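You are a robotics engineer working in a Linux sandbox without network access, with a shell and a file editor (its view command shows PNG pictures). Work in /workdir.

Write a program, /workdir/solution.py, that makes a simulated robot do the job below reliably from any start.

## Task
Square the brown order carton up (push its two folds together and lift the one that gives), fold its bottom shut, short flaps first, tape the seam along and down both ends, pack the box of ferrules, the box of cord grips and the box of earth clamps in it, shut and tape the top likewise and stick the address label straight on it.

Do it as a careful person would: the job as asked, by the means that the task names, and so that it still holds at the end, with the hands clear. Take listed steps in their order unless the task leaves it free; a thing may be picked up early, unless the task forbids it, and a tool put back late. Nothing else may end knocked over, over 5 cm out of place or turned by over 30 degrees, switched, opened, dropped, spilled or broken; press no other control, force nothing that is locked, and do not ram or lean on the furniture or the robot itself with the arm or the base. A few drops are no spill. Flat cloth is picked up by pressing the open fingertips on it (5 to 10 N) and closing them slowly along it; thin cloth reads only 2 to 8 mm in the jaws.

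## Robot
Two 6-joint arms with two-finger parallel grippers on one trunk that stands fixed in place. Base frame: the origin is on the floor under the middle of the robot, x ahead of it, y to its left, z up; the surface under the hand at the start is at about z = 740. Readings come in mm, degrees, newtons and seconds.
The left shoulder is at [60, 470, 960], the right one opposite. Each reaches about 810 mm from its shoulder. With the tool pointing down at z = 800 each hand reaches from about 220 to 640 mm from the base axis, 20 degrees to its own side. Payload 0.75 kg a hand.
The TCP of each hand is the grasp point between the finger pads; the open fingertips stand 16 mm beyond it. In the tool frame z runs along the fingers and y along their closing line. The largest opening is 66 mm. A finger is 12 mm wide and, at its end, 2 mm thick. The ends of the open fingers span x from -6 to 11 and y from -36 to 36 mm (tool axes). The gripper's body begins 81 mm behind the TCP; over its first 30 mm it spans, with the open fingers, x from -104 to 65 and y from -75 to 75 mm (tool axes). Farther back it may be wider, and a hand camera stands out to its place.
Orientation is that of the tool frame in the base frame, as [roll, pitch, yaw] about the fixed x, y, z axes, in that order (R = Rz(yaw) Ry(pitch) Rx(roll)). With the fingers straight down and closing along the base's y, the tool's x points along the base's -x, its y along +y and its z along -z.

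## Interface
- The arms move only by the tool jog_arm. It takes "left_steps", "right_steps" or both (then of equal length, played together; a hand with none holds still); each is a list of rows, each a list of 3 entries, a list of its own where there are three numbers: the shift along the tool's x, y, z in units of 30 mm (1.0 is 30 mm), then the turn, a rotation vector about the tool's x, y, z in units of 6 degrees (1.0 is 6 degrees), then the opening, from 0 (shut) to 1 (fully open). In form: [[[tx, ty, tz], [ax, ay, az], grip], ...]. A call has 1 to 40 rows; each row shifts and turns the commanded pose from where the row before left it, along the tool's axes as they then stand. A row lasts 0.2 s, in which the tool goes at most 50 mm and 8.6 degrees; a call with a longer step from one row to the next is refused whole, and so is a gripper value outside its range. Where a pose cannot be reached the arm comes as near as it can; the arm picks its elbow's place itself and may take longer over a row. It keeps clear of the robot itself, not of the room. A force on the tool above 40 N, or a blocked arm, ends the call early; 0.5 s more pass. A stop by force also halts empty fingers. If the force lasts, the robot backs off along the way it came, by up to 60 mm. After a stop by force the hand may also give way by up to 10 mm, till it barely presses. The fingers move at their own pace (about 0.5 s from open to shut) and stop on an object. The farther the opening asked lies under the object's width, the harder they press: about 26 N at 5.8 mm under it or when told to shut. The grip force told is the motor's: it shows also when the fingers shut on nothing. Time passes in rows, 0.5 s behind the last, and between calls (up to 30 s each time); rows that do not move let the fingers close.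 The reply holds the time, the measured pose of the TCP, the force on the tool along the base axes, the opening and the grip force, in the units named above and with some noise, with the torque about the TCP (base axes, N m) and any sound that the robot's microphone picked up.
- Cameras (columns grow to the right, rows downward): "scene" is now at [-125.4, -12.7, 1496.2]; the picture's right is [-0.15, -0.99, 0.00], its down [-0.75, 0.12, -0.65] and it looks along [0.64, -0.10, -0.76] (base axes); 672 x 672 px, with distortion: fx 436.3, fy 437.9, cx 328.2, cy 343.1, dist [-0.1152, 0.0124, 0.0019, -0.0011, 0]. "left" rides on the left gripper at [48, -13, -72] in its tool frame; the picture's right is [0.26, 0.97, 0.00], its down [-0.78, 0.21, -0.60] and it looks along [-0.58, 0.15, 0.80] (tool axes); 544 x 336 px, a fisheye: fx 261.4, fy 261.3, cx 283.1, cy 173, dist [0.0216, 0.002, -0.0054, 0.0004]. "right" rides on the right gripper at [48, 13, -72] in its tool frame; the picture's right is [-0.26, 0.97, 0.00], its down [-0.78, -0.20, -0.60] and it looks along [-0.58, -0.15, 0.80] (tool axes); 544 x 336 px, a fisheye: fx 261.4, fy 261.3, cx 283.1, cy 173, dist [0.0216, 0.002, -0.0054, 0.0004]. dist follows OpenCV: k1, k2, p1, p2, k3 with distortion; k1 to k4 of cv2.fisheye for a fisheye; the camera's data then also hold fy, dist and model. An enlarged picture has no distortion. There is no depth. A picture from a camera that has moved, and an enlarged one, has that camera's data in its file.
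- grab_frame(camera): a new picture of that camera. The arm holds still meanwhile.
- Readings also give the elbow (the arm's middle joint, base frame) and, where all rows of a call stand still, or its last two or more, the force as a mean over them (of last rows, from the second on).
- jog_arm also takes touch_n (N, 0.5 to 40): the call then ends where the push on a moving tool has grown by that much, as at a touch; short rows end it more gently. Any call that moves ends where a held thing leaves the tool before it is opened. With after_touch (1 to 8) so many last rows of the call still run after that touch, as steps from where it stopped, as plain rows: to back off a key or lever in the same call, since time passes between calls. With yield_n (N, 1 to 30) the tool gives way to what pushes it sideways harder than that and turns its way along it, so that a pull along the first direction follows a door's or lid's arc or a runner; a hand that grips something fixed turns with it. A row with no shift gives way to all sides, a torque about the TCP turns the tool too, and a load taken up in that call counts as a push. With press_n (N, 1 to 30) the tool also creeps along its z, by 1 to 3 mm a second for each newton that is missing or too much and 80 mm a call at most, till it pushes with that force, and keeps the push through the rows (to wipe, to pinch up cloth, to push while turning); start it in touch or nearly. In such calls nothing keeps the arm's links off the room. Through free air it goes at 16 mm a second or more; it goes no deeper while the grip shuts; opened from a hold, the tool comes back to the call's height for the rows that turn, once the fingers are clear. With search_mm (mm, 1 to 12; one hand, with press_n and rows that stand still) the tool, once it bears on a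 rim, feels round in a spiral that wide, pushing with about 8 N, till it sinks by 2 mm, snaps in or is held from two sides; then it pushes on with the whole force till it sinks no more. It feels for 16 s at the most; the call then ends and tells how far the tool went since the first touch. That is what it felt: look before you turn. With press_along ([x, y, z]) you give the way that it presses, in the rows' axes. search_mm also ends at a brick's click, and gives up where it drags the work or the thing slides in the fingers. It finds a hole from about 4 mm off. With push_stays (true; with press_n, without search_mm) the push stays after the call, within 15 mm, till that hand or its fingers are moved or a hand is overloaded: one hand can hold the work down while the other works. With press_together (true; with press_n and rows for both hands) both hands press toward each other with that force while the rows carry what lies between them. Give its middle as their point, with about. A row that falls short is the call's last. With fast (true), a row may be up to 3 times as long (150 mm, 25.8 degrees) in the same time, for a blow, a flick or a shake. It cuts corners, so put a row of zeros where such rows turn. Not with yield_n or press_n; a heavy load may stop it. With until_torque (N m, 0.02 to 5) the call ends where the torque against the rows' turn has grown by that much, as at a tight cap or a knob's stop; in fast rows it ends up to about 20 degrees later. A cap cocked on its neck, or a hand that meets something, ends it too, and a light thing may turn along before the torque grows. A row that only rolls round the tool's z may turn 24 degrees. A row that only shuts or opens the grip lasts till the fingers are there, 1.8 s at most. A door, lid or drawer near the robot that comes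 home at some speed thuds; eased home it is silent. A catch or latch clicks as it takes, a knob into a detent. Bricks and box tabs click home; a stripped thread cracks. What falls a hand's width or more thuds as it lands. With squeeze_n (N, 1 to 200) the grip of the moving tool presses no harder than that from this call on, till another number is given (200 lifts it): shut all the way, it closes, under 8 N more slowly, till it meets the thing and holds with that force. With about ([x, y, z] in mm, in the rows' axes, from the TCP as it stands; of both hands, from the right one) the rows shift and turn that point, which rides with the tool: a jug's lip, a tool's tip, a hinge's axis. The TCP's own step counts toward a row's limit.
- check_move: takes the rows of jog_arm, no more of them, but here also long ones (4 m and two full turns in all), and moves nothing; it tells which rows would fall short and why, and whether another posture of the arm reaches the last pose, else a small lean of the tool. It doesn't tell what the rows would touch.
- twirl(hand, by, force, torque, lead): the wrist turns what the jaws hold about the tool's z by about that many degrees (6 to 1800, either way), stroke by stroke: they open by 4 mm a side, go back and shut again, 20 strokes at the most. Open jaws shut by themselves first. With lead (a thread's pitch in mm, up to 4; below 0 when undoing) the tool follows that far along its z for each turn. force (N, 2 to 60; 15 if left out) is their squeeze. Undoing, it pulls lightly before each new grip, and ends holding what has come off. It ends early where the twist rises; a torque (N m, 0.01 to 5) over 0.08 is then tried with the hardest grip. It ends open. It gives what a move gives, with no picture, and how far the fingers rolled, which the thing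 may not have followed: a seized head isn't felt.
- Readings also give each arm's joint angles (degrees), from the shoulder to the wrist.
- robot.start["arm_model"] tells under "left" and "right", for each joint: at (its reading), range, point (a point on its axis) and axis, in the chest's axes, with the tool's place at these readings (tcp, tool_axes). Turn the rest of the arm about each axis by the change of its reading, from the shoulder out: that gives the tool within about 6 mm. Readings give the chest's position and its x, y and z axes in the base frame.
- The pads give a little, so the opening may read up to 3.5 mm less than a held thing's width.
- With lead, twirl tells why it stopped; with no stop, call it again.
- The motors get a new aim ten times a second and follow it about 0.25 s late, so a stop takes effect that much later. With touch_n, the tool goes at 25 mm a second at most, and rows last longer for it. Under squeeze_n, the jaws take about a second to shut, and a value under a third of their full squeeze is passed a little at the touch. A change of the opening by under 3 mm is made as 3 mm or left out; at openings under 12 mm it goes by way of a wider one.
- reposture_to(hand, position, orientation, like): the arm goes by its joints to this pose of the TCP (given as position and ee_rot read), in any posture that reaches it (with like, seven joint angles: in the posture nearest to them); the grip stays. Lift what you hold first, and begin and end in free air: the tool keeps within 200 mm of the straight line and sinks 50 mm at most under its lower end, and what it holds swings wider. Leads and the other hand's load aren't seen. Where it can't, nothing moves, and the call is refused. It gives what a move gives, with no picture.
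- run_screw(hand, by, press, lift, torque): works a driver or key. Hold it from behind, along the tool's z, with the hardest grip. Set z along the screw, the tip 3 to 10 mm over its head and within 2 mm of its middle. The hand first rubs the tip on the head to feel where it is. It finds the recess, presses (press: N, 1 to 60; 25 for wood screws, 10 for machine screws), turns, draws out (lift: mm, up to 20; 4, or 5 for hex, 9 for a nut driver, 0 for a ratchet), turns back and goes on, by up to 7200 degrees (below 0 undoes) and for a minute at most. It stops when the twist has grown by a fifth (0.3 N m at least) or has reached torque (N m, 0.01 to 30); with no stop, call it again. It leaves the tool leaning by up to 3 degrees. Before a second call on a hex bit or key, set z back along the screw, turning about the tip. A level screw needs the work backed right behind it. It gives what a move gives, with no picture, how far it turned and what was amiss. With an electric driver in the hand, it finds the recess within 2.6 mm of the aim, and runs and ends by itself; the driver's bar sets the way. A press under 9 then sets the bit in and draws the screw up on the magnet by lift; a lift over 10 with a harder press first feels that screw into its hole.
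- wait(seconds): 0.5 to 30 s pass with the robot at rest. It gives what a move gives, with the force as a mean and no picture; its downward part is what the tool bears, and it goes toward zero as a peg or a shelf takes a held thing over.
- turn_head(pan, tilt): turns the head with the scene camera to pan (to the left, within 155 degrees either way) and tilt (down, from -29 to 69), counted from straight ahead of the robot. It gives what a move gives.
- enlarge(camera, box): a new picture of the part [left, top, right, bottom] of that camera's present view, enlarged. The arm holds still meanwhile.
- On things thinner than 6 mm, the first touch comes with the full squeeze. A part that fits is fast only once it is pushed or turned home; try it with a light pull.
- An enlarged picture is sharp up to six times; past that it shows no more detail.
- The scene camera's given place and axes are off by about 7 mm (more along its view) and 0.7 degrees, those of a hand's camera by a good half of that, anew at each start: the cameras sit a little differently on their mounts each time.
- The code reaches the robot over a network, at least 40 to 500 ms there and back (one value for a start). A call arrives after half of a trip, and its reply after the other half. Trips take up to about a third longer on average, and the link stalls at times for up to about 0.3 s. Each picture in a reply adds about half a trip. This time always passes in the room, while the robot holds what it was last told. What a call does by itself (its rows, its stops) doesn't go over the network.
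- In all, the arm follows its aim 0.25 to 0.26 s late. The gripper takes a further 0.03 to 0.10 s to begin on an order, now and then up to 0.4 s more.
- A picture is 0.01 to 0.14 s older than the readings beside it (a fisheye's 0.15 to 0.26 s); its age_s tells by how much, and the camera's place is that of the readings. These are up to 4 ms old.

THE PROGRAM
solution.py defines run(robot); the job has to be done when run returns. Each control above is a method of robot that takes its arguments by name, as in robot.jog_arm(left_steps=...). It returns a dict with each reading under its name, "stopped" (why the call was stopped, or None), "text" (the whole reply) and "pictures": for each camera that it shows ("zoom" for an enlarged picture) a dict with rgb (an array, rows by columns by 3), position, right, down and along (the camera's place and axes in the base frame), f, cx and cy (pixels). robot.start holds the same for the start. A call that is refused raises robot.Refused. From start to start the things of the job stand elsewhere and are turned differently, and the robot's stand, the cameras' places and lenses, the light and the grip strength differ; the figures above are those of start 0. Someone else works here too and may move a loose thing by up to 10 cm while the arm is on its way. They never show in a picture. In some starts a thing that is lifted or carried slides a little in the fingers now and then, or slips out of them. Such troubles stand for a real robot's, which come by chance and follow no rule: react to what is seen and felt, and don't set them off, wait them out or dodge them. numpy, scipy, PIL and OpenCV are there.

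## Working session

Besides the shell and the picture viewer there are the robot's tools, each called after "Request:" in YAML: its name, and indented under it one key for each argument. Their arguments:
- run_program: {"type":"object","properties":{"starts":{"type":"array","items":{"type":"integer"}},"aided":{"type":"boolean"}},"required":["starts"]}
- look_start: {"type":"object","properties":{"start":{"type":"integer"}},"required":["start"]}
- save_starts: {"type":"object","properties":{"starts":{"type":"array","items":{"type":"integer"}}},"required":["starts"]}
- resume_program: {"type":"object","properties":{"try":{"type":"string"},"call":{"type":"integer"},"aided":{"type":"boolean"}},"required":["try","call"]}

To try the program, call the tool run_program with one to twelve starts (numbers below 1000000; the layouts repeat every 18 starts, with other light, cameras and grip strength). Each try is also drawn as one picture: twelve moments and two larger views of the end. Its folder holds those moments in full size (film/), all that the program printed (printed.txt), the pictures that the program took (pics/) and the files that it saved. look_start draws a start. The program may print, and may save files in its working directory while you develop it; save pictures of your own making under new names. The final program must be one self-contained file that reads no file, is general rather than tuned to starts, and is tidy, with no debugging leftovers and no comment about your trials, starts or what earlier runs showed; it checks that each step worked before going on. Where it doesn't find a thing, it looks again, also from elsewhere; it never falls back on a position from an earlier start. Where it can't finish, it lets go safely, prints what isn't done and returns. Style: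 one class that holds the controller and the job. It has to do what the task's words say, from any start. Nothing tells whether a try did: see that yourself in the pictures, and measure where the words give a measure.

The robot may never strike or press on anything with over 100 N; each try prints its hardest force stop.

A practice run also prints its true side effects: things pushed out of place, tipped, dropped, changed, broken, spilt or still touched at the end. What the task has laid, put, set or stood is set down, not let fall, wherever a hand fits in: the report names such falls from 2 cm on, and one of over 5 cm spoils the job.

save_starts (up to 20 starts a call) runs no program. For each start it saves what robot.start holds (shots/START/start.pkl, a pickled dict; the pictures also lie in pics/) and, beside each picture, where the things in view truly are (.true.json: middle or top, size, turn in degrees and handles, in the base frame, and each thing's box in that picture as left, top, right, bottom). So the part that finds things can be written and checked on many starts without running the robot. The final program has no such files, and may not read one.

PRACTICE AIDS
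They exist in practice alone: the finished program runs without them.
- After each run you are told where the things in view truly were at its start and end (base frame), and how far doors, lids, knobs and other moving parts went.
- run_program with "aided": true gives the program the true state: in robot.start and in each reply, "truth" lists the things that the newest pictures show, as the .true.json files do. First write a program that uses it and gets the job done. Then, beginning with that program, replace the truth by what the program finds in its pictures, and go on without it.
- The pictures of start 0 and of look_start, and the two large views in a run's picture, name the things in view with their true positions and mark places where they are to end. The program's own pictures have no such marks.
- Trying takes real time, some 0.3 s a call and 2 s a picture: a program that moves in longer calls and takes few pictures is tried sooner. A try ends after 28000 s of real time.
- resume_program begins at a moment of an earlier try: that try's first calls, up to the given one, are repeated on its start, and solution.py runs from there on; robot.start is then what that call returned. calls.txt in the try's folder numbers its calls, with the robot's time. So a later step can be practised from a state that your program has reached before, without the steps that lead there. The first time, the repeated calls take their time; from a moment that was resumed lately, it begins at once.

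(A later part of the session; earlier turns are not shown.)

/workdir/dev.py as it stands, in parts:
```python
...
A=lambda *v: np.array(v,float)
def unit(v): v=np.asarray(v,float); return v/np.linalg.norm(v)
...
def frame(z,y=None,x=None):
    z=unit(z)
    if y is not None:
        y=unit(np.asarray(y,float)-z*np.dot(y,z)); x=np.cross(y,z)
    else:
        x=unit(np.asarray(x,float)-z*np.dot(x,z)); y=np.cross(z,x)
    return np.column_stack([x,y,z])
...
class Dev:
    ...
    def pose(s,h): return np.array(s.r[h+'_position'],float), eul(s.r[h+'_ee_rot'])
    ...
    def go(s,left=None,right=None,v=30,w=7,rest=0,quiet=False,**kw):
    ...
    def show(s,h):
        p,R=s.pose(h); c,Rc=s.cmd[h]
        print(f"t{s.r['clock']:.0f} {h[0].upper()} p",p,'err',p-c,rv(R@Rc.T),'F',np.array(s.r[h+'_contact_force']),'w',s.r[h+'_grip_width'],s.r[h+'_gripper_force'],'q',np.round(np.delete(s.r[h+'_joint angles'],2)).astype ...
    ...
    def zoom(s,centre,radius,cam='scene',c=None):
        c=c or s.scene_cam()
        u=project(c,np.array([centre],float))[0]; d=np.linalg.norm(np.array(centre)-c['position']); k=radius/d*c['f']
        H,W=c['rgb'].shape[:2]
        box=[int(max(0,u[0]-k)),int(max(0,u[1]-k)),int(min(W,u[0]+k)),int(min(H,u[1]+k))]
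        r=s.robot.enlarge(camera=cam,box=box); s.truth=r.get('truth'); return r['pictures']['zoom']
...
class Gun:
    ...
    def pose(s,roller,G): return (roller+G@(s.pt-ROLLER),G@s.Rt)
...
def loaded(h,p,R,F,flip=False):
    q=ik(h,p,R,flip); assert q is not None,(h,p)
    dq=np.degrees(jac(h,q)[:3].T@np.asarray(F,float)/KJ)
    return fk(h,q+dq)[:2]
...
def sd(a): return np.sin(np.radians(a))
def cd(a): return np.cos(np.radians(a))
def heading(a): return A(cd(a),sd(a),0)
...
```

```bash
cd /workdir; ls runs; for r in 012 013 014; do echo == $r; cat runs/${r}_*/printed.txt | cut -c1-170 | head -40; done
```

```text
002_start0
003_start0
004_start9
005_start9
006_start9
007_start9
008_start9
009_start9
010_start9
011_start3
012_start3
013_start3
014_start0
015_start0
016_start0
017_start0
017_start3
018_start0
019_start0
020_start0
021_start0
022_start0
023_start0
024_start0
025_start0
026_start0
027_start3
028_start3
029_start3
030_start3
031_start3
032_start3
033_start3
034_start3
035_start3
== 012
state restored
[  37.7 -139.4   12.9] 144.35426340314228
   ! stops so far: 4, the hardest at 40 N
t44 L p [373.9  -2.6 760.3] err [-0.3  3.6  0.9] [0.4 0.6 0.3] F [-1.4  4.5  7.2] w 0.0 15.4 q [52 44 89 35 21 37]
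t44 R p [ 464.8 -353.8  771.5] err [  6.3 -19.4   1.3] [-1.1 -1.1 -2.1] F [-3.8 -8.1  2.1] w 0.0 15.0 q [  3  36 102  37  53  54]
   ! stops so far: 4, the hardest at 40 N
t46 R p [ 459.  -351.   804.4] err [  0.8 -16.3  -8.4] [-1.   0.6 -2.1] F [ 2.  -6.7 -3.5] w 0.0 15.8 q [  0  35 101  43  64  50]
   T back wall:170.3; left wall:9.7
   ! stops so far: 4, the hardest at 40 N
t50 R p [ 460.  -331.5  847.6] err [  8.  -20.   -0.5] [-0.6 -0.5 -3. ] F [-2.4 -7.5  2.9] w 0.0 15.8 q [ -3  34 100  55  75  45]
   T back wall:173.1; left wall:6.9
   ! stops so far: 4, the hardest at 40 N
t53 R p [ 443.2 -265.9  872.4] err [ 4.1 -2.4 -0. ] [-0.5 -0.8 -0.3] F [ 3.  -0.5 -0.1] w 0.0 15.4 q [  4  34 101  65  79  44]
   T back wall:175.2; left wall:4.8
   ! stops so far: 4, the hardest at 40 N
t56 R p [ 452.7 -317.3  872.6] err [-2.   4.2  0.2] [-0.1 -0.2 -0.1] F [-6.   1.5  3.5] w 0.0 15.4 q [-3 36 98 60 84 43]
   T back wall:175.3; left wall:4.7
   ! stops so far: 4, the hardest at 40 N
t62 R p [ 453.3 -317.7  872.3] err [-1.4  3.8 -0.1] [-0.1 -0.3 -0.1] F [-5.   0.9  0.8] w 0.0 15.4 q [-3 36 98 60 84 43]
   T back B:0; back T:0; back wall:175.3; front B:0.1; front T:0.1; left B:0; left T:0; left wall:4.7; right B:-0; C:[399, -105, 782] yaw -74 tilt 24
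24.43544602394104
== 013
state restored
[-18.5 -14.7  -9. ] [-22.8  54.5  -1. ]
   ! stops so far: 4, the hardest at 40 N
t44 L p [373.5  -1.9 759.6] err [18.2 13.4  8.7] [0.1 0.1 1.5] F [-5.6 18.9 20.6] w 0.0 15.1 q [53 44 90 35 20 39]
t44 R p [ 462.5 -351.2  781.8] err [ 22.  -53.5  -4.3] [-2.1 -1.3 -6.2] F [  8.9 -21.3   0.2] w 0.0 15.7 q [  4  33 105  37  51  59]
   T back wall:164.1; left wall:15.9
   ! stops so far: 4, the hardest at 40 N
t47 L p [373.5  -1.5 759.5] err [15.5 11.6  7.3] [-0.1  0.3  1.7] F [-4.2 15.5 16.3] w 0.0 15.2 q [52 44 90 36 19 38]
t47 R p [ 460.  -342.7  805.2] err [ 17.7 -42.7  -4.2] [-1.7 -1.3 -4.9] F [  5.8 -18.3   3.5] w 0.0 15.1 q [  3  31 104  41  56  56]
   T back wall:152.5; left wall:27.5
   ! stops so far: 4, the hardest at 40 N
t50 L p [373.2  -1.  758.2] err [11.5  9.2  4.2] [ 0.  -0.1  1. ] F [-2.7  9.6  7.4] w 0.0 15.7 q [52 44 90 36 19 37]
t50 R p [ 448.9 -311.   838.1] err [  6.2 -15.8  -2.2] [-0.6 -0.1 -2.5] F [-1.4 -6.8  2.5] w 0.0 15.5 q [  3  30 103  49  66  51]
   T back wall:131.3; left wall:48.7
   ! stops so far: 4, the hardest at 40 N
t53 L p [370.7  -3.4 758.5] err [5.2 3.8 2.7] [ 0.  -0.4 -0.1] F [0.2 1.8 1.3] w 0.0 15.5 q [53 44 90 37 19 36]
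t53 R p [ 438.8 -281.8  864.7] err [-2.1  0.7 -0.3] [-0.7 -0.4  0.1] F [-6.  -0.3  0.4] w 0.0 15.4 q [  4  31 103  56  73  48]
   T back wall:152.5; left wall:27.5
   ! stops so far: 4, the hardest at 40 N
t55 L p [370.5  -3.3 758.4] err [2.3 1.7 1.2] [-0.  -0.3 -0.1] F [ 0.2 -0.2  0.5] w 0.0 15.1 q [53 44 90 37 20 36]
t55 R p [ 435.9 -261.8  880.6] err [-0.3 -1.5 -2.3] [-0.6 -0.  -0.1] F [ 1.6 -1.4 -1. ] w 0.0 15.8 q [  6  31 103  61  76  48]
   T back wall:153.4; left wall:26.6
   ! stops so far: 4, the hardest at 40 N
t58 L p [370.3  -3.1 758.5] err [0.2 0.4 0.4] [-0.  -0.2 -0.1] F [ 2.6 -0.9 -1.1] w 0.0 15.1 q [53 44 90 37 20 35]
t58 R p [ 431.1 -233.1  892.8] err [ 1.7 -1.4  1.1] [-0.6 -0.7 -0.3] F [ 0.2 -0.4  0.9] w 0.0 15.6 q [  9  31 103  67  76  47]
   T back wall:153.8; left wall:26.2; right wall:26.2
   ! stops so far: 4, the hardest at 40 N
t63 R p [ 452.5 -319.8  888.3] err [-2.1  1.6  0.2] [-0.2  0.  -0.2] F [-6.9  1.2  2. ] w 0.0 15.5 q [-3 34 98 60 85 45]
   T back wall:167.2; left wall:12.8
   ! stops so far: 4, the hardest at 40 N
t68 R p [ 453.1 -319.8  888.4] err [-1.5  1.6  0.3] [-0.2 -0.1 -0.2] F [-3.8  0.2  2.4] w 0.0 15.1 q [-3 34 98 60 86 45]
   T back B:0; back T:0; back wall:167.2; front B:0; front T:0; left B:0; left T:0; left wall:12.8; right B:-0.1; C:[397, -116, 742] yaw -74 tilt 0
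35.103617429733276
== 014
[ 612.5 -566.1  872.6] None
Traceback (most recent call last):
  File "solution.py", line 10, in run
    d.goq(right=(p,R),rest=2)
    ~~~~~^^^^^^^^^^^^^^^^^^^^
  File "/workdir/dev.py", line 155, in _goq
    ways={h:s.jway(h,*x,flip=flip) for h,x in (('left',left),('right',right)) if x is not None}
            ~~~~~~^^^^^^^^^^^^^^^^
  File "/workdir/dev.py", line 151, in _jway
    assert q1 is not None and np.all((q1>LIM[:,0])&(q1<LIM[:,1])),(h,q1)
           ^^^^^^^^^^^^^^^^^^^^^^^^^^^^^^^^^^^^^^^^^^^^^^^^^^^^^^
AssertionError: ('right', None)
```

```bash
cd /workdir; cat > solution.py <<'E'
import sys; sys.path.insert(0,'/workdir')
from dev import *
def run(robot):
    d=Dev(robot)
    def look():
        d.zoom(A(350,-200,780),260); th,k,T=d.carton()
        c=A(*k['centre']); c[2]=740; u=heading(k['yaw']); return th,c-100*u,c+240*u,u,np.cross(Z,u)
    th,Lf,Rf,u,n=look()
    W=40
    def cfg(nm,e):
        t=float(nm[1:]); R=frame(e*sd(t)-Z*cd(t),x=-n)
        if nm[0]=='i': return R,A(0,-np.sign(R[:,1]@e)*W/2,16),W/66
        return R,A(0,0,16),0
    for ln,hl,rn,hr in (('i15',0,'y0',1),('i15',2.5,'y0',1),('i15',2.5,'i15',8),('i15',0,'i15',8)):
        C={'left':cfg(ln,u),'right':cfg(rn,-u)}
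        at=lambda h,p:(p-C[h][0]@C[h][1],C[h][0])
        now=lambda h: d.pose(h)[0]+d.pose(h)[1]@C[h][1]
        P0={'left':Lf-20*u,'right':Rf+20*u}
        d.goq(**{h:at(h,P0[h]+50*Z)+(C[h][2],) for h in C},quiet=True)
        d.go(**{h:at(h,P0[h]+22*Z) for h in C},rest=1,quiet=True)
        z={}
        for h in C:
            d.go(**{h:at(h,P0[h]-10*Z)},v=3,touch_n=4,quiet=True); z[h]=now(h)[2]
        print(ln,hl,rn,hr,z)
        H={'left':hl,'right':hr}; cm={}
        for h,p in (('left',Lf-10*u),('right',Rf+10*u)): cm[h]=A(p[0],p[1],z[h]+H[h])
        for i in range(3):
            d.go(**{h:at(h,cm[h]) for h in C},v=4,rest=2,quiet=True)
            for h in C: cm[h][2]+=(z[h]+H[h]-now(h)[2])*.8 if H[h] else (-2 if i==0 else 0)
            cm['left']+=2.5*u; cm['right']-=4*u
        pl,pr=now('left'),now('right'); print(' heights',pl[2]-z['left'],pr[2]-z['right'],(pr-pl)@u); d.show('left'); d.show('right')
        LL=lambda P: loaded('left',*at('left',cm['left']),P*u-2*Z)
        d.go(left=[LL(8),LL(12)],right=[loaded('right',*at('right',cm['right']+k*Z),-P*u) for P,k in ((9,0),(14,25))],v=5,rest=3)
        th=look()[0]
        d.go(left=[LL(8),LL(0),at('left',cm['left']-12*u),at('left',cm['left']-12*u+50*Z)],right=[loaded('right',*at('right',cm['right']),-9*u),at('right',cm['right']),at('right',cm['right']+15*u),at('right',cm['right']+15*u+50*Z)],v=10,quiet=True)
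        th,Lf,Rf,u,n=look()
        if th>2.3: break
E
```

```text
(no output)
```

Request:
resume_program:
  try: "032_start3"
  call: 7
  aided: true

```text
start 3: the program ran to its end; ended at 106 s after 46 calls; force stops 0; side effects: none; picture: runs/036_start3/film.png
truly, at the start (base frame, mm): brown order carton middle [385.0, -100.0, 742.0], turned -75.0 degrees; box of ferrules middle [299.0, 115.0, 765.0], turned -87.0 degrees; brown order carton inside top [337.0, -113.0, 813.0], turned -75.0 degrees; box of cord grips middle [391.0, 115.0, 766.0], turned -94.0 degrees; box of earth clamps middle [483.0, 115.0, 764.0], turned -88.0 degrees; address label middle [470.0, 266.0, 815.0], turned -87.0 degrees; order tray middle [391.0, 115.0, 745.0], turned -90.0 degrees; brown order carton left bottom flap middle [293.0, -93.0, 748.0], turned to 0.0 degrees (shut 90.0, open 0.0); brown order carton front bottom flap middle [297.0, -124.0, 742.0], turned to 0.0 degrees (shut 90.0, open 0.0); brown order carton left wall middle [377.0, -71.0, 748.0], turned to 2.0 degrees (shut 90.0, open 0.0); label feeder middle [503.0, 268.0, 777.0], turned -87.0 degrees; brown order carton left top flap middle [462.0, -48.0, 748.0], turned to 0.0 degrees (shut 90.0, open 0.0); brown order carton back bottom flap middle [333.0, -259.0, 751.0], turned to 0.0 degrees (shut 90.0, open 0.0); brown order carton front top flap middle [473.0, -76.0, 742.0], turned to 0.0 degrees (shut 90.0, open 0.0); brown order carton back wall middle [421.0, -235.0, 751.0], turned to 178.0 degrees (shut 90.0, open 0.0); brown order carton back top flap middle [510.0, -211.0, 751.0], turned to 0.0 degrees (shut 90.0, open 0.0)
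truly, at the end (base frame, mm): brown order carton middle [342.0, -103.0, 742.0], turned -91.0 degrees; box of ferrules middle [299.0, 115.0, 765.0], turned -87.0 degrees; brown order carton inside top [293.0, -103.0, 813.0], turned -91.0 degrees; box of cord grips middle [391.0, 115.0, 766.0], turned -94.0 degrees; box of earth clamps middle [483.0, 115.0, 764.0], turned -88.0 degrees; address label middle [470.0, 266.0, 815.0], turned -87.0 degrees; brown order carton left wall middle [342.0, -73.0, 748.0], turned to 2.0 degrees (shut 90.0, open 0.0); brown order carton left bottom flap middle [255.0, -72.0, 748.0], turned to 0.0 degrees (shut 90.0, open 0.0); brown order carton left top flap middle [430.0, -74.0, 748.0], turned to 0.0 degrees (shut 90.0, open 0.0); brown order carton right wall middle [340.0, -273.0, 744.0], turned to 2.0 degrees (shut 90.0, open 0.0); brown order carton front bottom flap middle [251.0, -102.0, 742.0], turned to 0.1 degrees (shut 90.0, open 0.0); brown order carton front top flap middle [433.0, -104.0, 742.0], turned to 0.1 degrees (shut 90.0, open 0.0); brown order carton back wall middle [341.0, -243.0, 751.0], turned to 178.0 degrees (shut 90.0, open 0.0); brown order carton right bottom flap middle [253.0, -272.0, 744.0], turned to 0.0 degrees (shut 90.0, open 0.0); brown order carton right top flap middle [428.0, -274.0, 744.0], turned to -0.0 degrees (shut 90.0, open 0.0); order tray middle [391.0, 115.0, 745.0], turned -90.0 degrees
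truly, parts that move: brown order carton left bottom flap turns from 90 (shut) to 0 (open) degrees: 0 at the start, 0 to 0 on the way, 0 at the end; brown order carton front bottom flap turns from 90 (shut) to 0 (open) degrees: 0 at the start, 0 to 0.1 on the way, 0.1 at the end; brown order carton left wall turns from 90 (shut) to 0 (open) degrees: 2 at the start, 2 to 2.6 on the way, 2 at the end; brown order carton left top flap turns from 90 (shut) to 0 (open) degrees: 0 at the start, 0 to 0 on the way, 0 at the end; brown order carton back bottom flap turns from 90 (shut) to 0 (open) degrees: 0 at the start, 0 to 0 on the way, 0 at the end; brown order carton front top flap turns from 90 (shut) to 0 (open) degrees: 0 at the start, 0 to 0.1 on the way, 0.1 at the end; brown order carton back wall turns from 90 (shut) to 0 (open) degrees: 178 at the start, 177.4 to 178 on the way, 178 at the end; brown order carton back top flap turns from 90 (shut) to 0 (open) degrees: 0 at the start, 0 to 0 on the way, 0 at the end
pped in row 11 (left hand): touch
   ! stopped in row 11 (right hand): touch
i15 2.5 y0 1 {'left': np.float64(744.907193035552), 'right': np.float64(740.0004142775072)}
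 heights 2.3824272698157074 1.2996344612304256 350.0970330907012
t54 L p [331.6 -45.7 768. ] err [0.6 1.5 2.9] [-0.3 -0.   0.1] F [-5.3  9.2  2.1] w 40.2 0.0 q [60 51 66 10 49 54]
t54 R p [ 329.8 -380.7  757.3] err [-1.2 -1.7 -0.6] [-0.1 -0.1  0.1] F [-2.9 -1.1  0. ] w 0.0 17.5 q [ 18  18 135   0  26  18]
t58 L p [339.6 -49.2 768.9] err [26.6 25.1 -7.9] [2.4 0.2 2.4] F [-3.9 23.1  3.6] w 43.8 6.8 q [59 52 65 10 50 54]
t58 R p [ 332.6 -377.5  779.6] err [ -3.3 -22.9  -7.1] [-1.5  1.4 -1.3] F [  0.3 -15.7  -5.8] w 0.0 17.4 q [ 19  14 134   0  31  19]
   C theta 2.1 ([338.0, -136.0, 748.0], -91.0, 4) {}
   C theta 2.0 ([337.0, -132.0, 742.0], -90.0, 0) {}
   ! stopped in row 11 (left hand): touch
   ! stopped in row 11 (right hand): touch
i15 2.5 i15 8 {'left': np.float64(744.5594150454511), 'right': np.float64(739.5899041981282)}
 heights 2.956663484470141 7.786487293479922 351.32742800720666
t77 L p [339.1 -40.6 768.2] err [2.1 1.6 3.8] [-0.2 -0.2  0.4] F [-5.6 10.1  2.7] w 40.5 0.0 q [59 51 67 10 49 53]
t77 R p [ 333.4 -361.5  767.9] err [-3.6 -2.7 -4.5] [-0.4  0.6  0.3] F [ 0.3 -0.6 -5.6] w 39.9 0.1 q [ 12  17 136  32  28 -17]
t80 L p [341.8 -46.6 769.2] err [22.9 23.1 -6.4] [2.2 0.3 2.2] F [-4.7 20.   2.8] w 43.5 6.4 q [59 52 65 10 49 53]
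t80 R p [ 333.8 -355.6  793.9] err [ -1.5 -19.3  -7.3] [-1.3  0.6 -1.3] F [ -0.9 -14.2  -4.9] w 43.2 6.5 q [ 13  12 135  28  33 -11]
   C theta 2.6 ([341.0, -133.0, 749.0], -91.0, 4) {}
   C theta 2.0 ([342.0, -128.0, 742.0], -90.0, 0) {}
   ! stopped in row 8 (left hand): touch
   ! stopped in row 11 (right hand): touch
i15 0 i15 8 {'left': np.float64(748.8485570638899), 'right': np.float64(740.1221927029704)}
 heights 1.714794118628106 7.226646075014173 349.4183110889558
t98 L p [343.1 -37.4 771.3] err [1.1 0.8 3.8] [-0.4 -0.   0.2] F [-5.6  9.2  1.5] w 40.5 0.0 q [58 51 67 11 50 52]
t98 R p [ 339.4 -356.5  767.9] err [-2.6 -1.7 -4.3] [-0.3  0.3  0.1] F [ 0.8  0.8 -5.1] w 40.2 0.1 q [ 13  18 135  32  28 -16]
t102 L p [325.4 -64.  780.3] err [1.8 2.  1.5] [ 0.1 -0.1  0.1] F [-2.6  3.9  1.4] w 40.5 0.1 q [61 51 64 11 49 53]
t102 R p [ 336.3 -333.3  795.8] err [-4.  -1.7 -5.8] [-0.5  0.5 -0.1] F [ 0.2 -1.2 -5.1] w 40.2 0.1 q [ 17  13 134  29  33  -9]
   C theta 2.0 ([344.0, -116.0, 742.0], -91.0, 0) {}
   C theta 2.0 ([342.0, -103.0, 742.0], -91.0, 0) {}
```

```bash
cd /workdir; cat $(ls -d runs/* | tail -1)/printed.txt | grep -v touch| head -20| cut -c1-170
```

```text
state restored
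   C theta 2.0 ([324.0, -140.0, 742.0], -90.0, 0) {}
i15 0 y0 1 {'left': np.float64(744.5023186538573), 'right': np.float64(739.8004873838136)}
 heights 0.8136338617683805 1.2996344629007126 349.84933246538935
t33 L p [325.5 -48.7 766. ] err [1.5 1.5 2.9] [-0.2 -0.   0.1] F [-5.4  9.2  1.8] w 39.9 0.1 q [60 52 67 10 49 55]
t33 R p [ 321.8 -383.5  757.1] err [-2.2 -1.5 -0.7] [ 0.2  0.1 -0.2] F [-3.9 -1.9  0.6] w 0.0 17.5 q [ 18  18 137   1  26  18]
t36 L p [331.7 -51.2 766.5] err [25.2 25.8 -8.5] [2.4 0.2 2.6] F [-6.3 25.6  2.9] w 43.8 7.6 q [60 52 65  9 49 55]
t36 R p [ 326.2 -380.2  779.1] err [ -3.1 -21.7  -7.4] [-1.4  1.5 -1.1] F [  1.4 -15.7  -4.7] w 0.0 17.1 q [ 19  14 136   0  30  18]
   C theta 2.0 ([330.0, -138.0, 748.0], -90.0, 4) {}
   C theta 2.0 ([331.0, -137.0, 742.0], -90.0, 0) {}
i15 2.5 y0 1 {'left': np.float64(744.907193035552), 'right': np.float64(740.0004142775072)}
 heights 2.3824272698157074 1.2996344612304256 350.0970330907012
t54 L p [331.6 -45.7 768. ] err [0.6 1.5 2.9] [-0.3 -0.   0.1] F [-5.3  9.2  2.1] w 40.2 0.0 q [60 51 66 10 49 54]
t54 R p [ 329.8 -380.7  757.3] err [-1.2 -1.7 -0.6] [-0.1 -0.1  0.1] F [-2.9 -1.1  0. ] w 0.0 17.5 q [ 18  18 135   0  26  18]
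t58 L p [339.6 -49.2 768.9] err [26.6 25.1 -7.9] [2.4 0.2 2.4] F [-3.9 23.1  3.6] w 43.8 6.8 q [59 52 65 10 50 54]
t58 R p [ 332.6 -377.5  779.6] err [ -3.3 -22.9  -7.1] [-1.5  1.4 -1.3] F [  0.3 -15.7  -5.8] w 0.0 17.4 q [ 19  14 134   0  31  19]
   C theta 2.1 ([338.0, -136.0, 748.0], -91.0, 4) {}
   C theta 2.0 ([337.0, -132.0, 742.0], -90.0, 0) {}
i15 2.5 i15 8 {'left': np.float64(744.5594150454511), 'right': np.float64(739.5899041981282)}
 heights 2.956663484470141 7.786487293479922 351.32742800720666
```

```bash
cd /workdir; python3 - <<'E'
s=open('solution.py').read()
s=s.replace("(('i15',0,'y0',1),('i15',2.5,'y0',1),('i15',2.5,'i15',8),('i15',0,'i15',8))","(('i20',2,'i15',8),)").replace("W=40","W=66")
a=s.index("        d.go(left=[LL(8),LL(12)]")
s=s[:a]+'''        for Pl,P,k in ((8,9,0),(12,14,25),(14,18,25),(15,22,25),(16,26,25),(16,26,40),(16,26,55)):
            d.go(left=LL(Pl),right=loaded('right',*at('right',cm['right']+k*Z),-P*u),v=5,rest=3)
            th=look()[0]
            if d.r['stopped']: break
'''
open('solution.py','w').write(s)
E
```

```text
(no output)
```

Request:
resume_program:
  try: "032_start3"
  call: 7
  aided: true

```text
start 3: the program ran to its end; ended at 51 s after 23 calls; force stops 0; side effects: oc carton is still touched; oc carton back is still touched; oc carton left is still touched; picture: runs/037_start3/film.png
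truly, at the start (base frame, mm): brown order carton middle [385.0, -100.0, 742.0], turned -75.0 degrees; box of ferrules middle [299.0, 115.0, 765.0], turned -87.0 degrees; brown order carton inside top [337.0, -113.0, 813.0], turned -75.0 degrees; box of cord grips middle [391.0, 115.0, 766.0], turned -94.0 degrees; box of earth clamps middle [483.0, 115.0, 764.0], turned -88.0 degrees; address label middle [470.0, 266.0, 815.0], turned -87.0 degrees; order tray middle [391.0, 115.0, 745.0], turned -90.0 degrees; brown order carton left bottom flap middle [293.0, -93.0, 748.0], turned to 0.0 degrees (shut 90.0, open 0.0); brown order carton front bottom flap middle [297.0, -124.0, 742.0], turned to 0.0 degrees (shut 90.0, open 0.0); brown order carton left wall middle [377.0, -71.0, 748.0], turned to 2.0 degrees (shut 90.0, open 0.0); label feeder middle [503.0, 268.0, 777.0], turned -87.0 degrees; brown order carton left top flap middle [462.0, -48.0, 748.0], turned to 0.0 degrees (shut 90.0, open 0.0); brown order carton back bottom flap middle [333.0, -259.0, 751.0], turned to 0.0 degrees (shut 90.0, open 0.0); brown order carton front top flap middle [473.0, -76.0, 742.0], turned to 0.0 degrees (shut 90.0, open 0.0); brown order carton back wall middle [421.0, -235.0, 751.0], turned to 178.0 degrees (shut 90.0, open 0.0); brown order carton back top flap middle [510.0, -211.0, 751.0], turned to 0.0 degrees (shut 90.0, open 0.0)
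truly, at the end (base frame, mm): brown order carton middle [335.0, -140.0, 753.0], turned -91.0 degrees; box of ferrules middle [299.0, 115.0, 765.0], turned -87.0 degrees; brown order carton inside top [286.0, -131.0, 824.0], turned -91.0 degrees; box of cord grips middle [391.0, 115.0, 766.0], turned -94.0 degrees; box of earth clamps middle [483.0, 115.0, 764.0], turned -88.0 degrees; address label middle [470.0, 266.0, 815.0], turned -87.0 degrees; brown order carton left wall middle [336.0, -107.0, 765.0], turned to 9.4 degrees (shut 90.0, open 0.0); brown order carton back wall middle [332.0, -274.0, 795.0], turned to 170.6 degrees (shut 90.0, open 0.0); brown order carton left bottom flap middle [249.0, -105.0, 765.0], turned to 0.0 degrees (shut 90.0, open 0.0); brown order carton left top flap middle [424.0, -109.0, 765.0], turned to 0.0 degrees (shut 90.0, open 0.0); brown order carton right bottom flap middle [244.0, -305.0, 784.0], turned to 0.0 degrees (shut 90.0, open 0.0); brown order carton back bottom flap middle [241.0, -272.0, 795.0], turned to 0.0 degrees (shut 90.0, open 0.0); brown order carton front bottom flap middle [244.0, -138.0, 753.0], turned to 0.2 degrees (shut 90.0, open 0.0); brown order carton front top flap middle [427.0, -142.0, 753.0], turned to 0.1 degrees (shut 90.0, open 0.0); brown order carton back top flap middle [423.0, -276.0, 796.0], turned to 0.0 degrees (shut 90.0, open 0.0); order tray middle [391.0, 115.0, 745.0], turned -90.0 degrees
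truly, parts that move: brown order carton left bottom flap turns from 90 (shut) to 0 (open) degrees: 0 at the start, 0 to 0 on the way, 0 at the end; brown order carton front bottom flap turns from 90 (shut) to 0 (open) degrees: 0 at the start, 0 to 0.2 on the way, 0.2 at the end; brown order carton left wall turns from 90 (shut) to 0 (open) degrees: 2 at the start, 2 to 14.2 on the way, 9.4 at the end; brown order carton left top flap turns from 90 (shut) to 0 (open) degrees: 0 at the start, 0 to 0 on the way, 0 at the end; brown order carton back bottom flap turns from 90 (shut) to 0 (open) degrees: 0 at the start, 0 to 0 on the way, 0 at the end; brown order carton front top flap turns from 90 (shut) to 0 (open) degrees: 0 at the start, 0 to 0.1 on the way, 0.1 at the end; brown order carton back wall turns from 90 (shut) to 0 (open) degrees: 178 at the start, 165.8 to 178 on the way, 170.6 at the end; brown order carton back top flap turns from 90 (shut) to 0 (open) degrees: 0 at the start, 0 to 0 on the way, 0 at the end
4(744.6925663234848), 'right': np.float64(740.0630832530616)}
 heights 1.6303385096732654 7.9908303547980495 349.96042745005116
t33 L p [325.  -59.4 772.6] err [1.  1.1 3. ] [ 0.1 -0.1  0. ] F [-5.5  9.4  2.1] w 65.7 0.0 q [60 50 68 14 45 52]
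t33 R p [ 319.9 -356.   772. ] err [-4.1 -1.7 -3.2] [-0.1  0.6  0.2] F [ 0.3 -0.1 -3.4] w 65.7 0.0 q [ 14  15 138  33  28 -16]
t35 L p [328.6 -62.2 774.1] err [16.6 15.6 -2.2] [ 1.2 -0.   1.5] F [-3.  16.   2.7] w 66.0 0.6 q [60 51 68 14 44 52]
t35 R p [ 320.8 -352.9  772.9] err [ -2.7 -13.7  -4.6] [-0.9  0.6 -0.6] F [ -1.1 -11.5  -1.7] w 66.0 0.8 q [ 14  15 138  33  27 -16]
   C theta 2.0 ([328.0, -140.0, 742.0], -90.0, 0) {}
t38 L p [330.6 -63.6 774.5] err [24.3 22.8 -7.5] [2.3 0.4 2.3] F [-5.5 23.8  2.7] w 66.0 1.0 q [60 51 67 14 44 52]
t38 R p [ 321.3 -351.3  796.2] err [ -1.9 -18.5  -7.9] [-1.1  0.7 -1.1] F [ -1.1 -13.4  -4.1] w 66.0 0.6 q [ 14  10 138  29  32 -11]
   C theta 11.9 ([330.0, -141.0, 742.0], -90.0, 0) {}
t40 L p [331.3 -63.8 774.5] err [ 27.9  26.8 -10.4] [2.9 0.4 2.7] F [-6.3 26.7  2. ] w 66.0 0.8 q [60 51 67 14 44 52]
t40 R p [ 321.7 -351.   797.3] err [ -1.  -23.2  -7.9] [-1.5  1.  -1.6] F [ -2.2 -16.9  -4. ] w 66.0 0.2 q [ 14  10 137  28  32 -10]
   C theta 12.4 ([330.0, -142.0, 742.0], -91.0, 0) {}
t43 L p [332.8 -63.1 774.2] err [ 30.8  29.6 -12.1] [3.1 0.5 2.7] F [-1.9 24.4  3.9] w 66.0 0.9 q [60 51 67 14 44 52]
t43 R p [ 322.4 -349.7  798.2] err [  0.2 -27.   -8.2] [-1.7  0.8 -1.7] F [ -1.5 -21.4  -1.7] w 66.0 1.3 q [ 14  10 137  28  32 -10]
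   C theta 12.7 ([332.0, -141.0, 742.0], -91.0, 0) {}
t45 L p [333.9 -62.5 774.2] err [ 33.4  32.3 -13.6] [3.6 0.8 3.2] F [-6.1 32.7  3.9] w 66.0 0.1 q [60 51 67 14 45 52]
t45 R p [ 322.8 -348.4  798.8] err [  1.3 -30.7  -8.8] [-2.   0.7 -2.2] F [  0.4 -23.   -1.4] w 66.0 1.0 q [ 15  10 137  28  32 -10]
   C theta 12.8 ([333.0, -140.0, 742.0], -91.0, 0) {}
t48 L p [337.5 -63.  774.7] err [ 37.   31.8 -13.1] [3.2 0.2 2.9] F [-0.4 21.   2.4] w 66.0 1.2 q [59 51 67 14 44 51]
t48 R p [ 323.1 -347.2  812.7] err [  1.7 -30.  -10.2] [-2.1  0.9 -2.4] F [ -0.9 -22.   -5.3] w 66.0 0.7 q [ 15   8 137  26  35  -7]
   C theta 14.2 ([335.0, -141.0, 745.0], -91.0, 2) {}
t50 L p [337.9 -62.7 774.3] err [ 37.4  32.1 -13.5] [3.2 0.2 2.9] F [-0.8 21.4  3.1] w 66.0 0.9 q [59 51 67 14 44 51]
t50 R p [ 323.1 -345.6  828.6] err [  1.9 -29.   -9.7] [-2.   0.7 -2.2] F [ -0.7 -21.3  -3.6] w 66.0 0.6 q [ 15   5 136  25  38  -5]
   C theta 9.4 ([335.0, -140.0, 753.0], -91.0, 7) {}
```

```bash
cd /workdir
cat > solution.py <<'E'
import sys; sys.path.insert(0,'/workdir')
from dev import *
def run(robot):
    d=Dev(robot)
    def look():
        d.zoom(A(350,-200,800),260); th,k,T=d.carton()
        c=A(*k['centre']); c[2]=740; u=heading(k['yaw']); return th,c-100*u,c+240*u,u,np.cross(Z,u)
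    th,Lf,Rf,u,n=look()
    RL=lambda t: frame(u*sd(t)-Z*cd(t),x=u)
    RR=lambda t: frame(-u*sd(t)-Z*cd(t),x=-n)
    off={'left':A(5,0,16),'right':A(0,-np.sign(RR(15)[:,1]@-u)*33,16)}
    at=lambda h,p,t:(p-(RL if h=='left' else RR)(t)@off[h],(RL if h=='left' else RR)(t))
    now=lambda h: d.pose(h)[0]+d.pose(h)[1]@off[h]
    T={'left':20,'right':15}
    P0={'left':Lf-20*u,'right':Rf+20*u}
    d.goq(**{h:at(h,P0[h]+50*Z,T[h])+(0 if h=='left' else 1,) for h in T},quiet=True)
    d.go(**{h:at(h,P0[h]+22*Z,T[h]) for h in T},rest=1,quiet=True)
    z={}
    for h in T:
        d.go(**{h:at(h,P0[h]-10*Z,T[h])},v=3,touch_n=4,quiet=True); z[h]=now(h)[2]
    H={'left':0,'right':8}; cm={}
    for h,p in (('left',Lf-10*u),('right',Rf+10*u)): cm[h]=A(p[0],p[1],z[h]+H[h])
    for i in range(3):
        d.go(**{h:at(h,cm[h],T[h]) for h in T},v=4,rest=2,quiet=True)
        for h in T: cm[h][2]+=(z[h]+H[h]-now(h)[2])*.8 if H[h] else (-3 if i==0 else 0)
        cm['left']+=2.5*u; cm['right']-=4*u
    pl,pr=now('left'),now('right'); print(' heights',pl[2]-z['left'],pr[2]-z['right'],(pr-pl)@u); d.show('left'); d.show('right')
    def step(th,P,Pl,tl=20,tr=15):
        r=cm['right']+140*((cd(th)-1)*u+(sd(th)-sd(2))*Z); e=unit(r-pl)
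        d.go(left=loaded('left',*at('left',cm['left'],tl),Pl*e-3*Z),right=loaded('right',*at('right',r,tr),-P*e),v=5,rest=3)
        return look()[0]
    for a in ((2,9,8),(12,14,12),(12,20,13),(20,20,13),(30,16,12),(45,12,9,25),(60,9,7,30,20),(75,7,6,36,30),(85,7,6,38,35)):
        step(*a)
        if d.r['stopped']: break
E
```

```text
(no output)
```

Request:
resume_program:
  try: "032_start3"
  call: 7
  aided: true

```text
start 3: the program ran to its end; ended at 57 s after 27 calls; force stops 0; side effects: oc carton right is still touched; oc carton back is still touched; oc carton left is still touched; oc good0 is still touched; picture: runs/038_start3/film.png
truly, at the start (base frame, mm): brown order carton middle [385.0, -100.0, 742.0], turned -75.0 degrees; box of ferrules middle [299.0, 115.0, 765.0], turned -87.0 degrees; brown order carton inside top [337.0, -113.0, 813.0], turned -75.0 degrees; box of cord grips middle [391.0, 115.0, 766.0], turned -94.0 degrees; box of earth clamps middle [483.0, 115.0, 764.0], turned -88.0 degrees; address label middle [470.0, 266.0, 815.0], turned -87.0 degrees; order tray middle [391.0, 115.0, 745.0], turned -90.0 degrees; brown order carton left bottom flap middle [293.0, -93.0, 748.0], turned to 0.0 degrees (shut 90.0, open 0.0); brown order carton front bottom flap middle [297.0, -124.0, 742.0], turned to 0.0 degrees (shut 90.0, open 0.0); brown order carton left wall middle [377.0, -71.0, 748.0], turned to 2.0 degrees (shut 90.0, open 0.0); label feeder middle [503.0, 268.0, 777.0], turned -87.0 degrees; brown order carton left top flap middle [462.0, -48.0, 748.0], turned to 0.0 degrees (shut 90.0, open 0.0); brown order carton back bottom flap middle [333.0, -259.0, 751.0], turned to 0.0 degrees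 (shut 90.0, open 0.0); brown order carton front top flap middle [473.0, -76.0, 742.0], turned to 0.0 degrees (shut 90.0, open 0.0); brown order carton back wall middle [421.0, -235.0, 751.0], turned to 178.0 degrees (shut 90.0, open 0.0); brown order carton back top flap middle [510.0, -211.0, 751.0], turned to 0.0 degrees (shut 90.0, open 0.0)
truly, at the end (base frame, mm): brown order carton middle [327.0, -150.0, 755.0], turned -93.0 degrees; box of ferrules middle [299.0, 112.0, 764.0], turned -87.0 degrees; box of cord grips middle [391.0, 115.0, 766.0], turned -94.0 degrees; box of earth clamps middle [483.0, 115.0, 764.0], turned -88.0 degrees; address label middle [470.0, 266.0, 815.0], turned -87.0 degrees; brown order carton left wall middle [334.0, -49.0, 838.0], turned to 96.2 degrees (shut 90.0, open 0.0); brown order carton back wall middle [330.0, -150.0, 899.0], turned to 83.8 degrees (shut 90.0, open 0.0); brown order carton right wall middle [323.0, -251.0, 816.0], turned to 96.2 degrees (shut 90.0, open 0.0); brown order carton left bottom flap middle [246.0, -45.0, 840.0], turned to 0.0 degrees (shut 90.0, open 0.0); brown order carton left top flap middle [421.0, -53.0, 836.0], turned to 0.0 degrees (shut 90.0, open 0.0); brown order carton back bottom flap middle [239.0, -146.0, 901.0], turned to 0.0 degrees (shut 90.0, open 0.0); brown order carton back top flap middle [421.0, -155.0, 897.0], turned to 0.0 degrees (shut 90.0, open 0.0); brown order carton right bottom flap middle [236.0, -247.0, 818.0], turned to 0.0 degrees (shut 90.0, open 0.0); brown order carton right top flap middle [410.0, -256.0, 814.0], turned to 0.0 degrees (shut 90.0, open 0.0); brown order carton front bottom flap middle [235.0, -146.0, 758.0], turned to 0.1 degrees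 (shut 90.0, open 0.0); brown order carton front top flap middle [418.0, -155.0, 753.0], turned to 0.1 degrees (shut 90.0, open 0.0)
truly, parts that move: brown order carton left bottom flap turns from 90 (shut) to 0 (open) degrees: 0 at the start, 0 to 0 on the way, 0 at the end; brown order carton front bottom flap turns from 90 (shut) to 0 (open) degrees: 0 at the start, 0 to 0.1 on the way, 0.1 at the end; brown order carton left wall turns from 90 (shut) to 0 (open) degrees: 2 at the start, 2 to 96.2 on the way, 96.2 at the end; brown order carton left top flap turns from 90 (shut) to 0 (open) degrees: 0 at the start, 0 to 0 on the way, 0 at the end; brown order carton back bottom flap turns from 90 (shut) to 0 (open) degrees: 0 at the start, 0 to 0 on the way, 0 at the end; brown order carton front top flap turns from 90 (shut) to 0 (open) degrees: 0 at the start, 0 to 0.1 on the way, 0.1 at the end; brown order carton back wall turns from 90 (shut) to 0 (open) degrees: 178 at the start, 83.8 to 178 on the way, 83.8 at the end; brown order carton back top flap turns from 90 (shut) to 0 (open) degrees: 0 at the start, 0 to 0 on the way, 0 at the end
 C theta 2.1 ([325.0, -141.0, 742.0], -89.0, 0) {}
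t36 L p [331.3 -25.5 760.2] err [22.  26.2 -9. ] [2.6 0.9 2.5] F [-4.2 21.4  3.9] w 0.0 15.5 q [ 58  47  78  17  38 137]
t36 R p [ 322.7 -352.5  794.2] err [  0.2 -22.4  -8.9] [-1.3  0.5 -1.4] F [ -0.4 -16.   -4.6] w 66.0 0.7 q [ 14  11 138  28  31 -10]
   C theta 11.1 ([329.0, -142.0, 742.0], -90.0, 0) {}
t38 L p [333.2 -24.9 759.9] err [ 25.   29.1 -10.9] [3.  0.8 2.8] F [-4.7 24.4  4.3] w 0.0 15.4 q [ 58  47  78  16  38 137]
t38 R p [ 322.3 -351.2  796.2] err [  0.8 -28.5  -8.4] [-1.6  0.7 -1.7] F [ -2.4 -20.3  -2.5] w 66.0 0.2 q [ 14  11 137  28  32 -10]
   C theta 11.9 ([330.0, -142.0, 742.0], -90.0, 0) {}
t41 L p [334.4 -24.3 760.1] err [ 25.6  30.5 -12.2] [3.2 0.9 2.9] F [-6.7 26.8  2.1] w 0.0 15.5 q [ 58  47  78  16  38 137]
t41 R p [ 322.8 -345.2  815.6] err [  2.1 -28.   -7.5] [-1.6  0.7 -1.9] F [ -2.6 -21.7   0. ] w 66.0 0.3 q [ 16   7 136  26  36  -6]
   C theta 20.3 ([331.0, -142.0, 742.0], -90.0, 0) {}
t44 L p [335.5 -24.2 760.3] err [ 24.9  29.  -11.8] [3.1 0.7 2.7] F [-3.4 21.9  1. ] w 0.0 15.4 q [ 57  47  78  16  38 137]
t44 R p [ 322.3 -334.3  838.5] err [  1.8 -22.7  -5.5] [-1.1  0.4 -1.6] F [ -1.3 -16.1   0.5] w 66.0 0.9 q [ 18   4 135  23  39   0]
   C theta 30.5 ([332.0, -142.0, 742.0], -91.0, 0) {}
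t47 L p [339.9 -24.7 760. ] err [24.9 19.9 -7.2] [1.7 0.3 2.2] F [4.7 6.9 4.2] w 0.0 15.8 q [ 56  46  82  25  32 128]
t47 R p [ 322.1 -312.1  867.1] err [  2.1 -17.7  -4.5] [-0.9  0.3 -1.1] F [ -1.6 -11.    3.1] w 66.0 0.6 q [ 22   0 132  20  44   7]
   C theta 46.2 ([334.0, -143.0, 742.0], -91.0, 0) {}
t50 L p [341.1 -24.6 760.5] err [23.7 13.7 -2.5] [ 0.6 -0.2  2.3] F [5.5 3.8 2.9] w 0.0 14.6 q [ 55  45  86  37  27 116]
t50 R p [ 322.  -284.9  890.7] err [  2.7 -12.6  -4. ] [-1.   0.1 -0.6] F [ 1.1 -7.1  2.9] w 66.0 0.4 q [ 24  -2 129  25  47   7]
   C theta 61.7 ([333.0, -143.0, 743.0], -92.0, 1) {}
t54 L p [339.7 -29.2 774. ] err [21.4  5.1 13.9] [-0.7 -1.5  1. ] F [ 3.   5.5 18.2] w 0.0 15.6 q [54 43 90 57 24 95]
t54 R p [ 320.9 -251.7  911. ] err [ 2.  -4.6 -0.5] [-0.3 -0.4 -0.3] F [ 3.7 -0.7  0.2] w 66.0 0.4 q [ 24  -2 129  38  47  -1]
   C theta 84.7 ([330.0, -148.0, 751.0], -91.0, 5) {}
t57 L p [340.1 -32.1 780.3] err [21.6  1.8 20.4] [-1.3 -1.9  0.8] F [ 2.7  5.7 22.3] w 0.0 15.1 q [54 42 92 64 23 88]
t57 R p [ 317.7 -231.9  917.4] err [-0.5 -5.3  0.7] [-0.3 -0.2 -0.1] F [-2.4 -3.6  1.6] w 66.0 0.6 q [ 26  -2 129  45  47  -6]
   C theta 96.2 ([327.0, -150.0, 755.0], -93.0, 6) {}
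```

```bash
cd /workdir; cat $(ls -d runs/* | tail -1)/printed.txt | grep -v touch| head -16| cut -c1-170
```

```text
state restored
   C theta 2.0 ([324.0, -140.0, 742.0], -90.0, 0) {}
 heights 0.06977952524403008 7.896543951796502 350.4094638175767
t30 L p [325.8 -23.4 760. ] err [1.8 1.4 3.1] [ 0.2 -0.   0. ] F [-6.2  9.1  3.3] w 0.0 15.5 q [ 58  46  79  17  38 136]
t30 R p [ 319.3 -356.2  772. ] err [-4.7 -1.9 -3.5] [ 0.   1.  -0.1] F [-1.3 -0.5 -3.4] w 65.7 0.1 q [ 13  15 138  33  28 -16]
t33 L p [326.9 -24.7 760.1] err [13.7 16.9 -1.7] [1.6 0.3 1.3] F [-6.9 22.8  7.5] w 0.0 15.5 q [ 58  47  79  16  38 137]
t33 R p [ 320.8 -354.8  772.4] err [ -2.7 -15.6  -5.4] [-0.8  0.8 -1.1] F [ -2.  -14.6  -4.1] w 66.0 0.6 q [ 14  15 138  33  28 -16]
   C theta 2.1 ([325.0, -141.0, 742.0], -89.0, 0) {}
t36 L p [331.3 -25.5 760.2] err [22.  26.2 -9. ] [2.6 0.9 2.5] F [-4.2 21.4  3.9] w 0.0 15.5 q [ 58  47  78  17  38 137]
t36 R p [ 322.7 -352.5  794.2] err [  0.2 -22.4  -8.9] [-1.3  0.5 -1.4] F [ -0.4 -16.   -4.6] w 66.0 0.7 q [ 14  11 138  28  31 -10]
   C theta 11.1 ([329.0, -142.0, 742.0], -90.0, 0) {}
t38 L p [333.2 -24.9 759.9] err [ 25.   29.1 -10.9] [3.  0.8 2.8] F [-4.7 24.4  4.3] w 0.0 15.4 q [ 58  47  78  16  38 137]
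t38 R p [ 322.3 -351.2  796.2] err [  0.8 -28.5  -8.4] [-1.6  0.7 -1.7] F [ -2.4 -20.3  -2.5] w 66.0 0.2 q [ 14  11 137  28  32 -10]
   C theta 11.9 ([330.0, -142.0, 742.0], -90.0, 0) {}
t41 L p [334.4 -24.3 760.1] err [ 25.6  30.5 -12.2] [3.2 0.9 2.9] F [-6.7 26.8  2.1] w 0.0 15.5 q [ 58  47  78  16  38 137]
t41 R p [ 322.8 -345.2  815.6] err [  2.1 -28.   -7.5] [-1.6  0.7 -1.9] F [ -2.6 -21.7   0. ] w 66.0 0.3 q [ 16   7 136  26  36  -6]
```

```bash
cd /workdir; cat runs/038_start3/calls.txt | tail -14 | tr '\n' ';'; cat > solution.py <<'E'
import sys; sys.path.insert(0,'/workdir')
from dev import *
def run(robot):
    d=Dev(robot)
    def look():
        d.zoom(A(350,-170,830),260); return d.carton()[0]
    u=heading(-91); n=np.cross(Z,u)
    RL=lambda t: frame(u*sd(t)-Z*cd(t),x=u)
    RR=lambda t: frame(-u*sd(t)-Z*cd(t),x=-n)
    off={'left':A(5,0,16),'right':A(0,-np.sign(RR(15)[:,1]@-u)*33,16)}
    at=lambda h,p,t:(p-(RL if h=='left' else RR)(t)@off[h],(RL if h=='left' else RR)(t))
    now=lambda h: d.pose(h)[0]+d.pose(h)[1]@off[h]
    pl,pr=now('left'),now('right'); pl[0]=pr[0]=330
    Lp=lambda th,ph: 200*(-cd(ph)*u+sd(ph)*Z); Rp=lambda th,ph: 140*(cd(th-ph)*u+sd(th-ph)*Z)
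    l0=pl-Lp(46,0); r0=pr-Rp(46,0)
    def step(th,ph,P,tl,tr):
        l,r=l0+Lp(th,ph),r0+Rp(th,ph); e=unit(r-l)
        d.go(left=loaded('left',*at('left',l,tl),P*e),right=loaded('right',*at('right',r,tr),-P*e),v=6,w=3,rest=3)
        return look()
    for a in ((62,6,9,26,20),(78,13,7,30,28),(95,20,6,36,35),(108,24,6,40,40),(100,20,3,38,38),(90,16,1,36,35),(80,12,0,32,30)):
        step(*a)
        if d.r['stopped']: break
    d.go(left=(d.cmd['left'][0]-30*u+30*Z,None),right=(d.cmd['right'][0]+30*u+30*Z,None),v=6,rest=3); look()
    robot.wait(seconds=10); look()
E
```

```text
21 38.4 s jog_arm;22 38.7 s enlarge;23 41.0 s jog_arm;24 41.3 s enlarge;25 43.9 s jog_arm;26 44.2 s enlarge;27 47.2 s jog_arm;28 47.5 s enlarge;29 50.5 s jog_arm;30 50.8 s enlarge;31 53.7 s jog_arm;32 54.0 s enlarge;33 56.6 s jog_arm;34 57.0 s enlarge;
```

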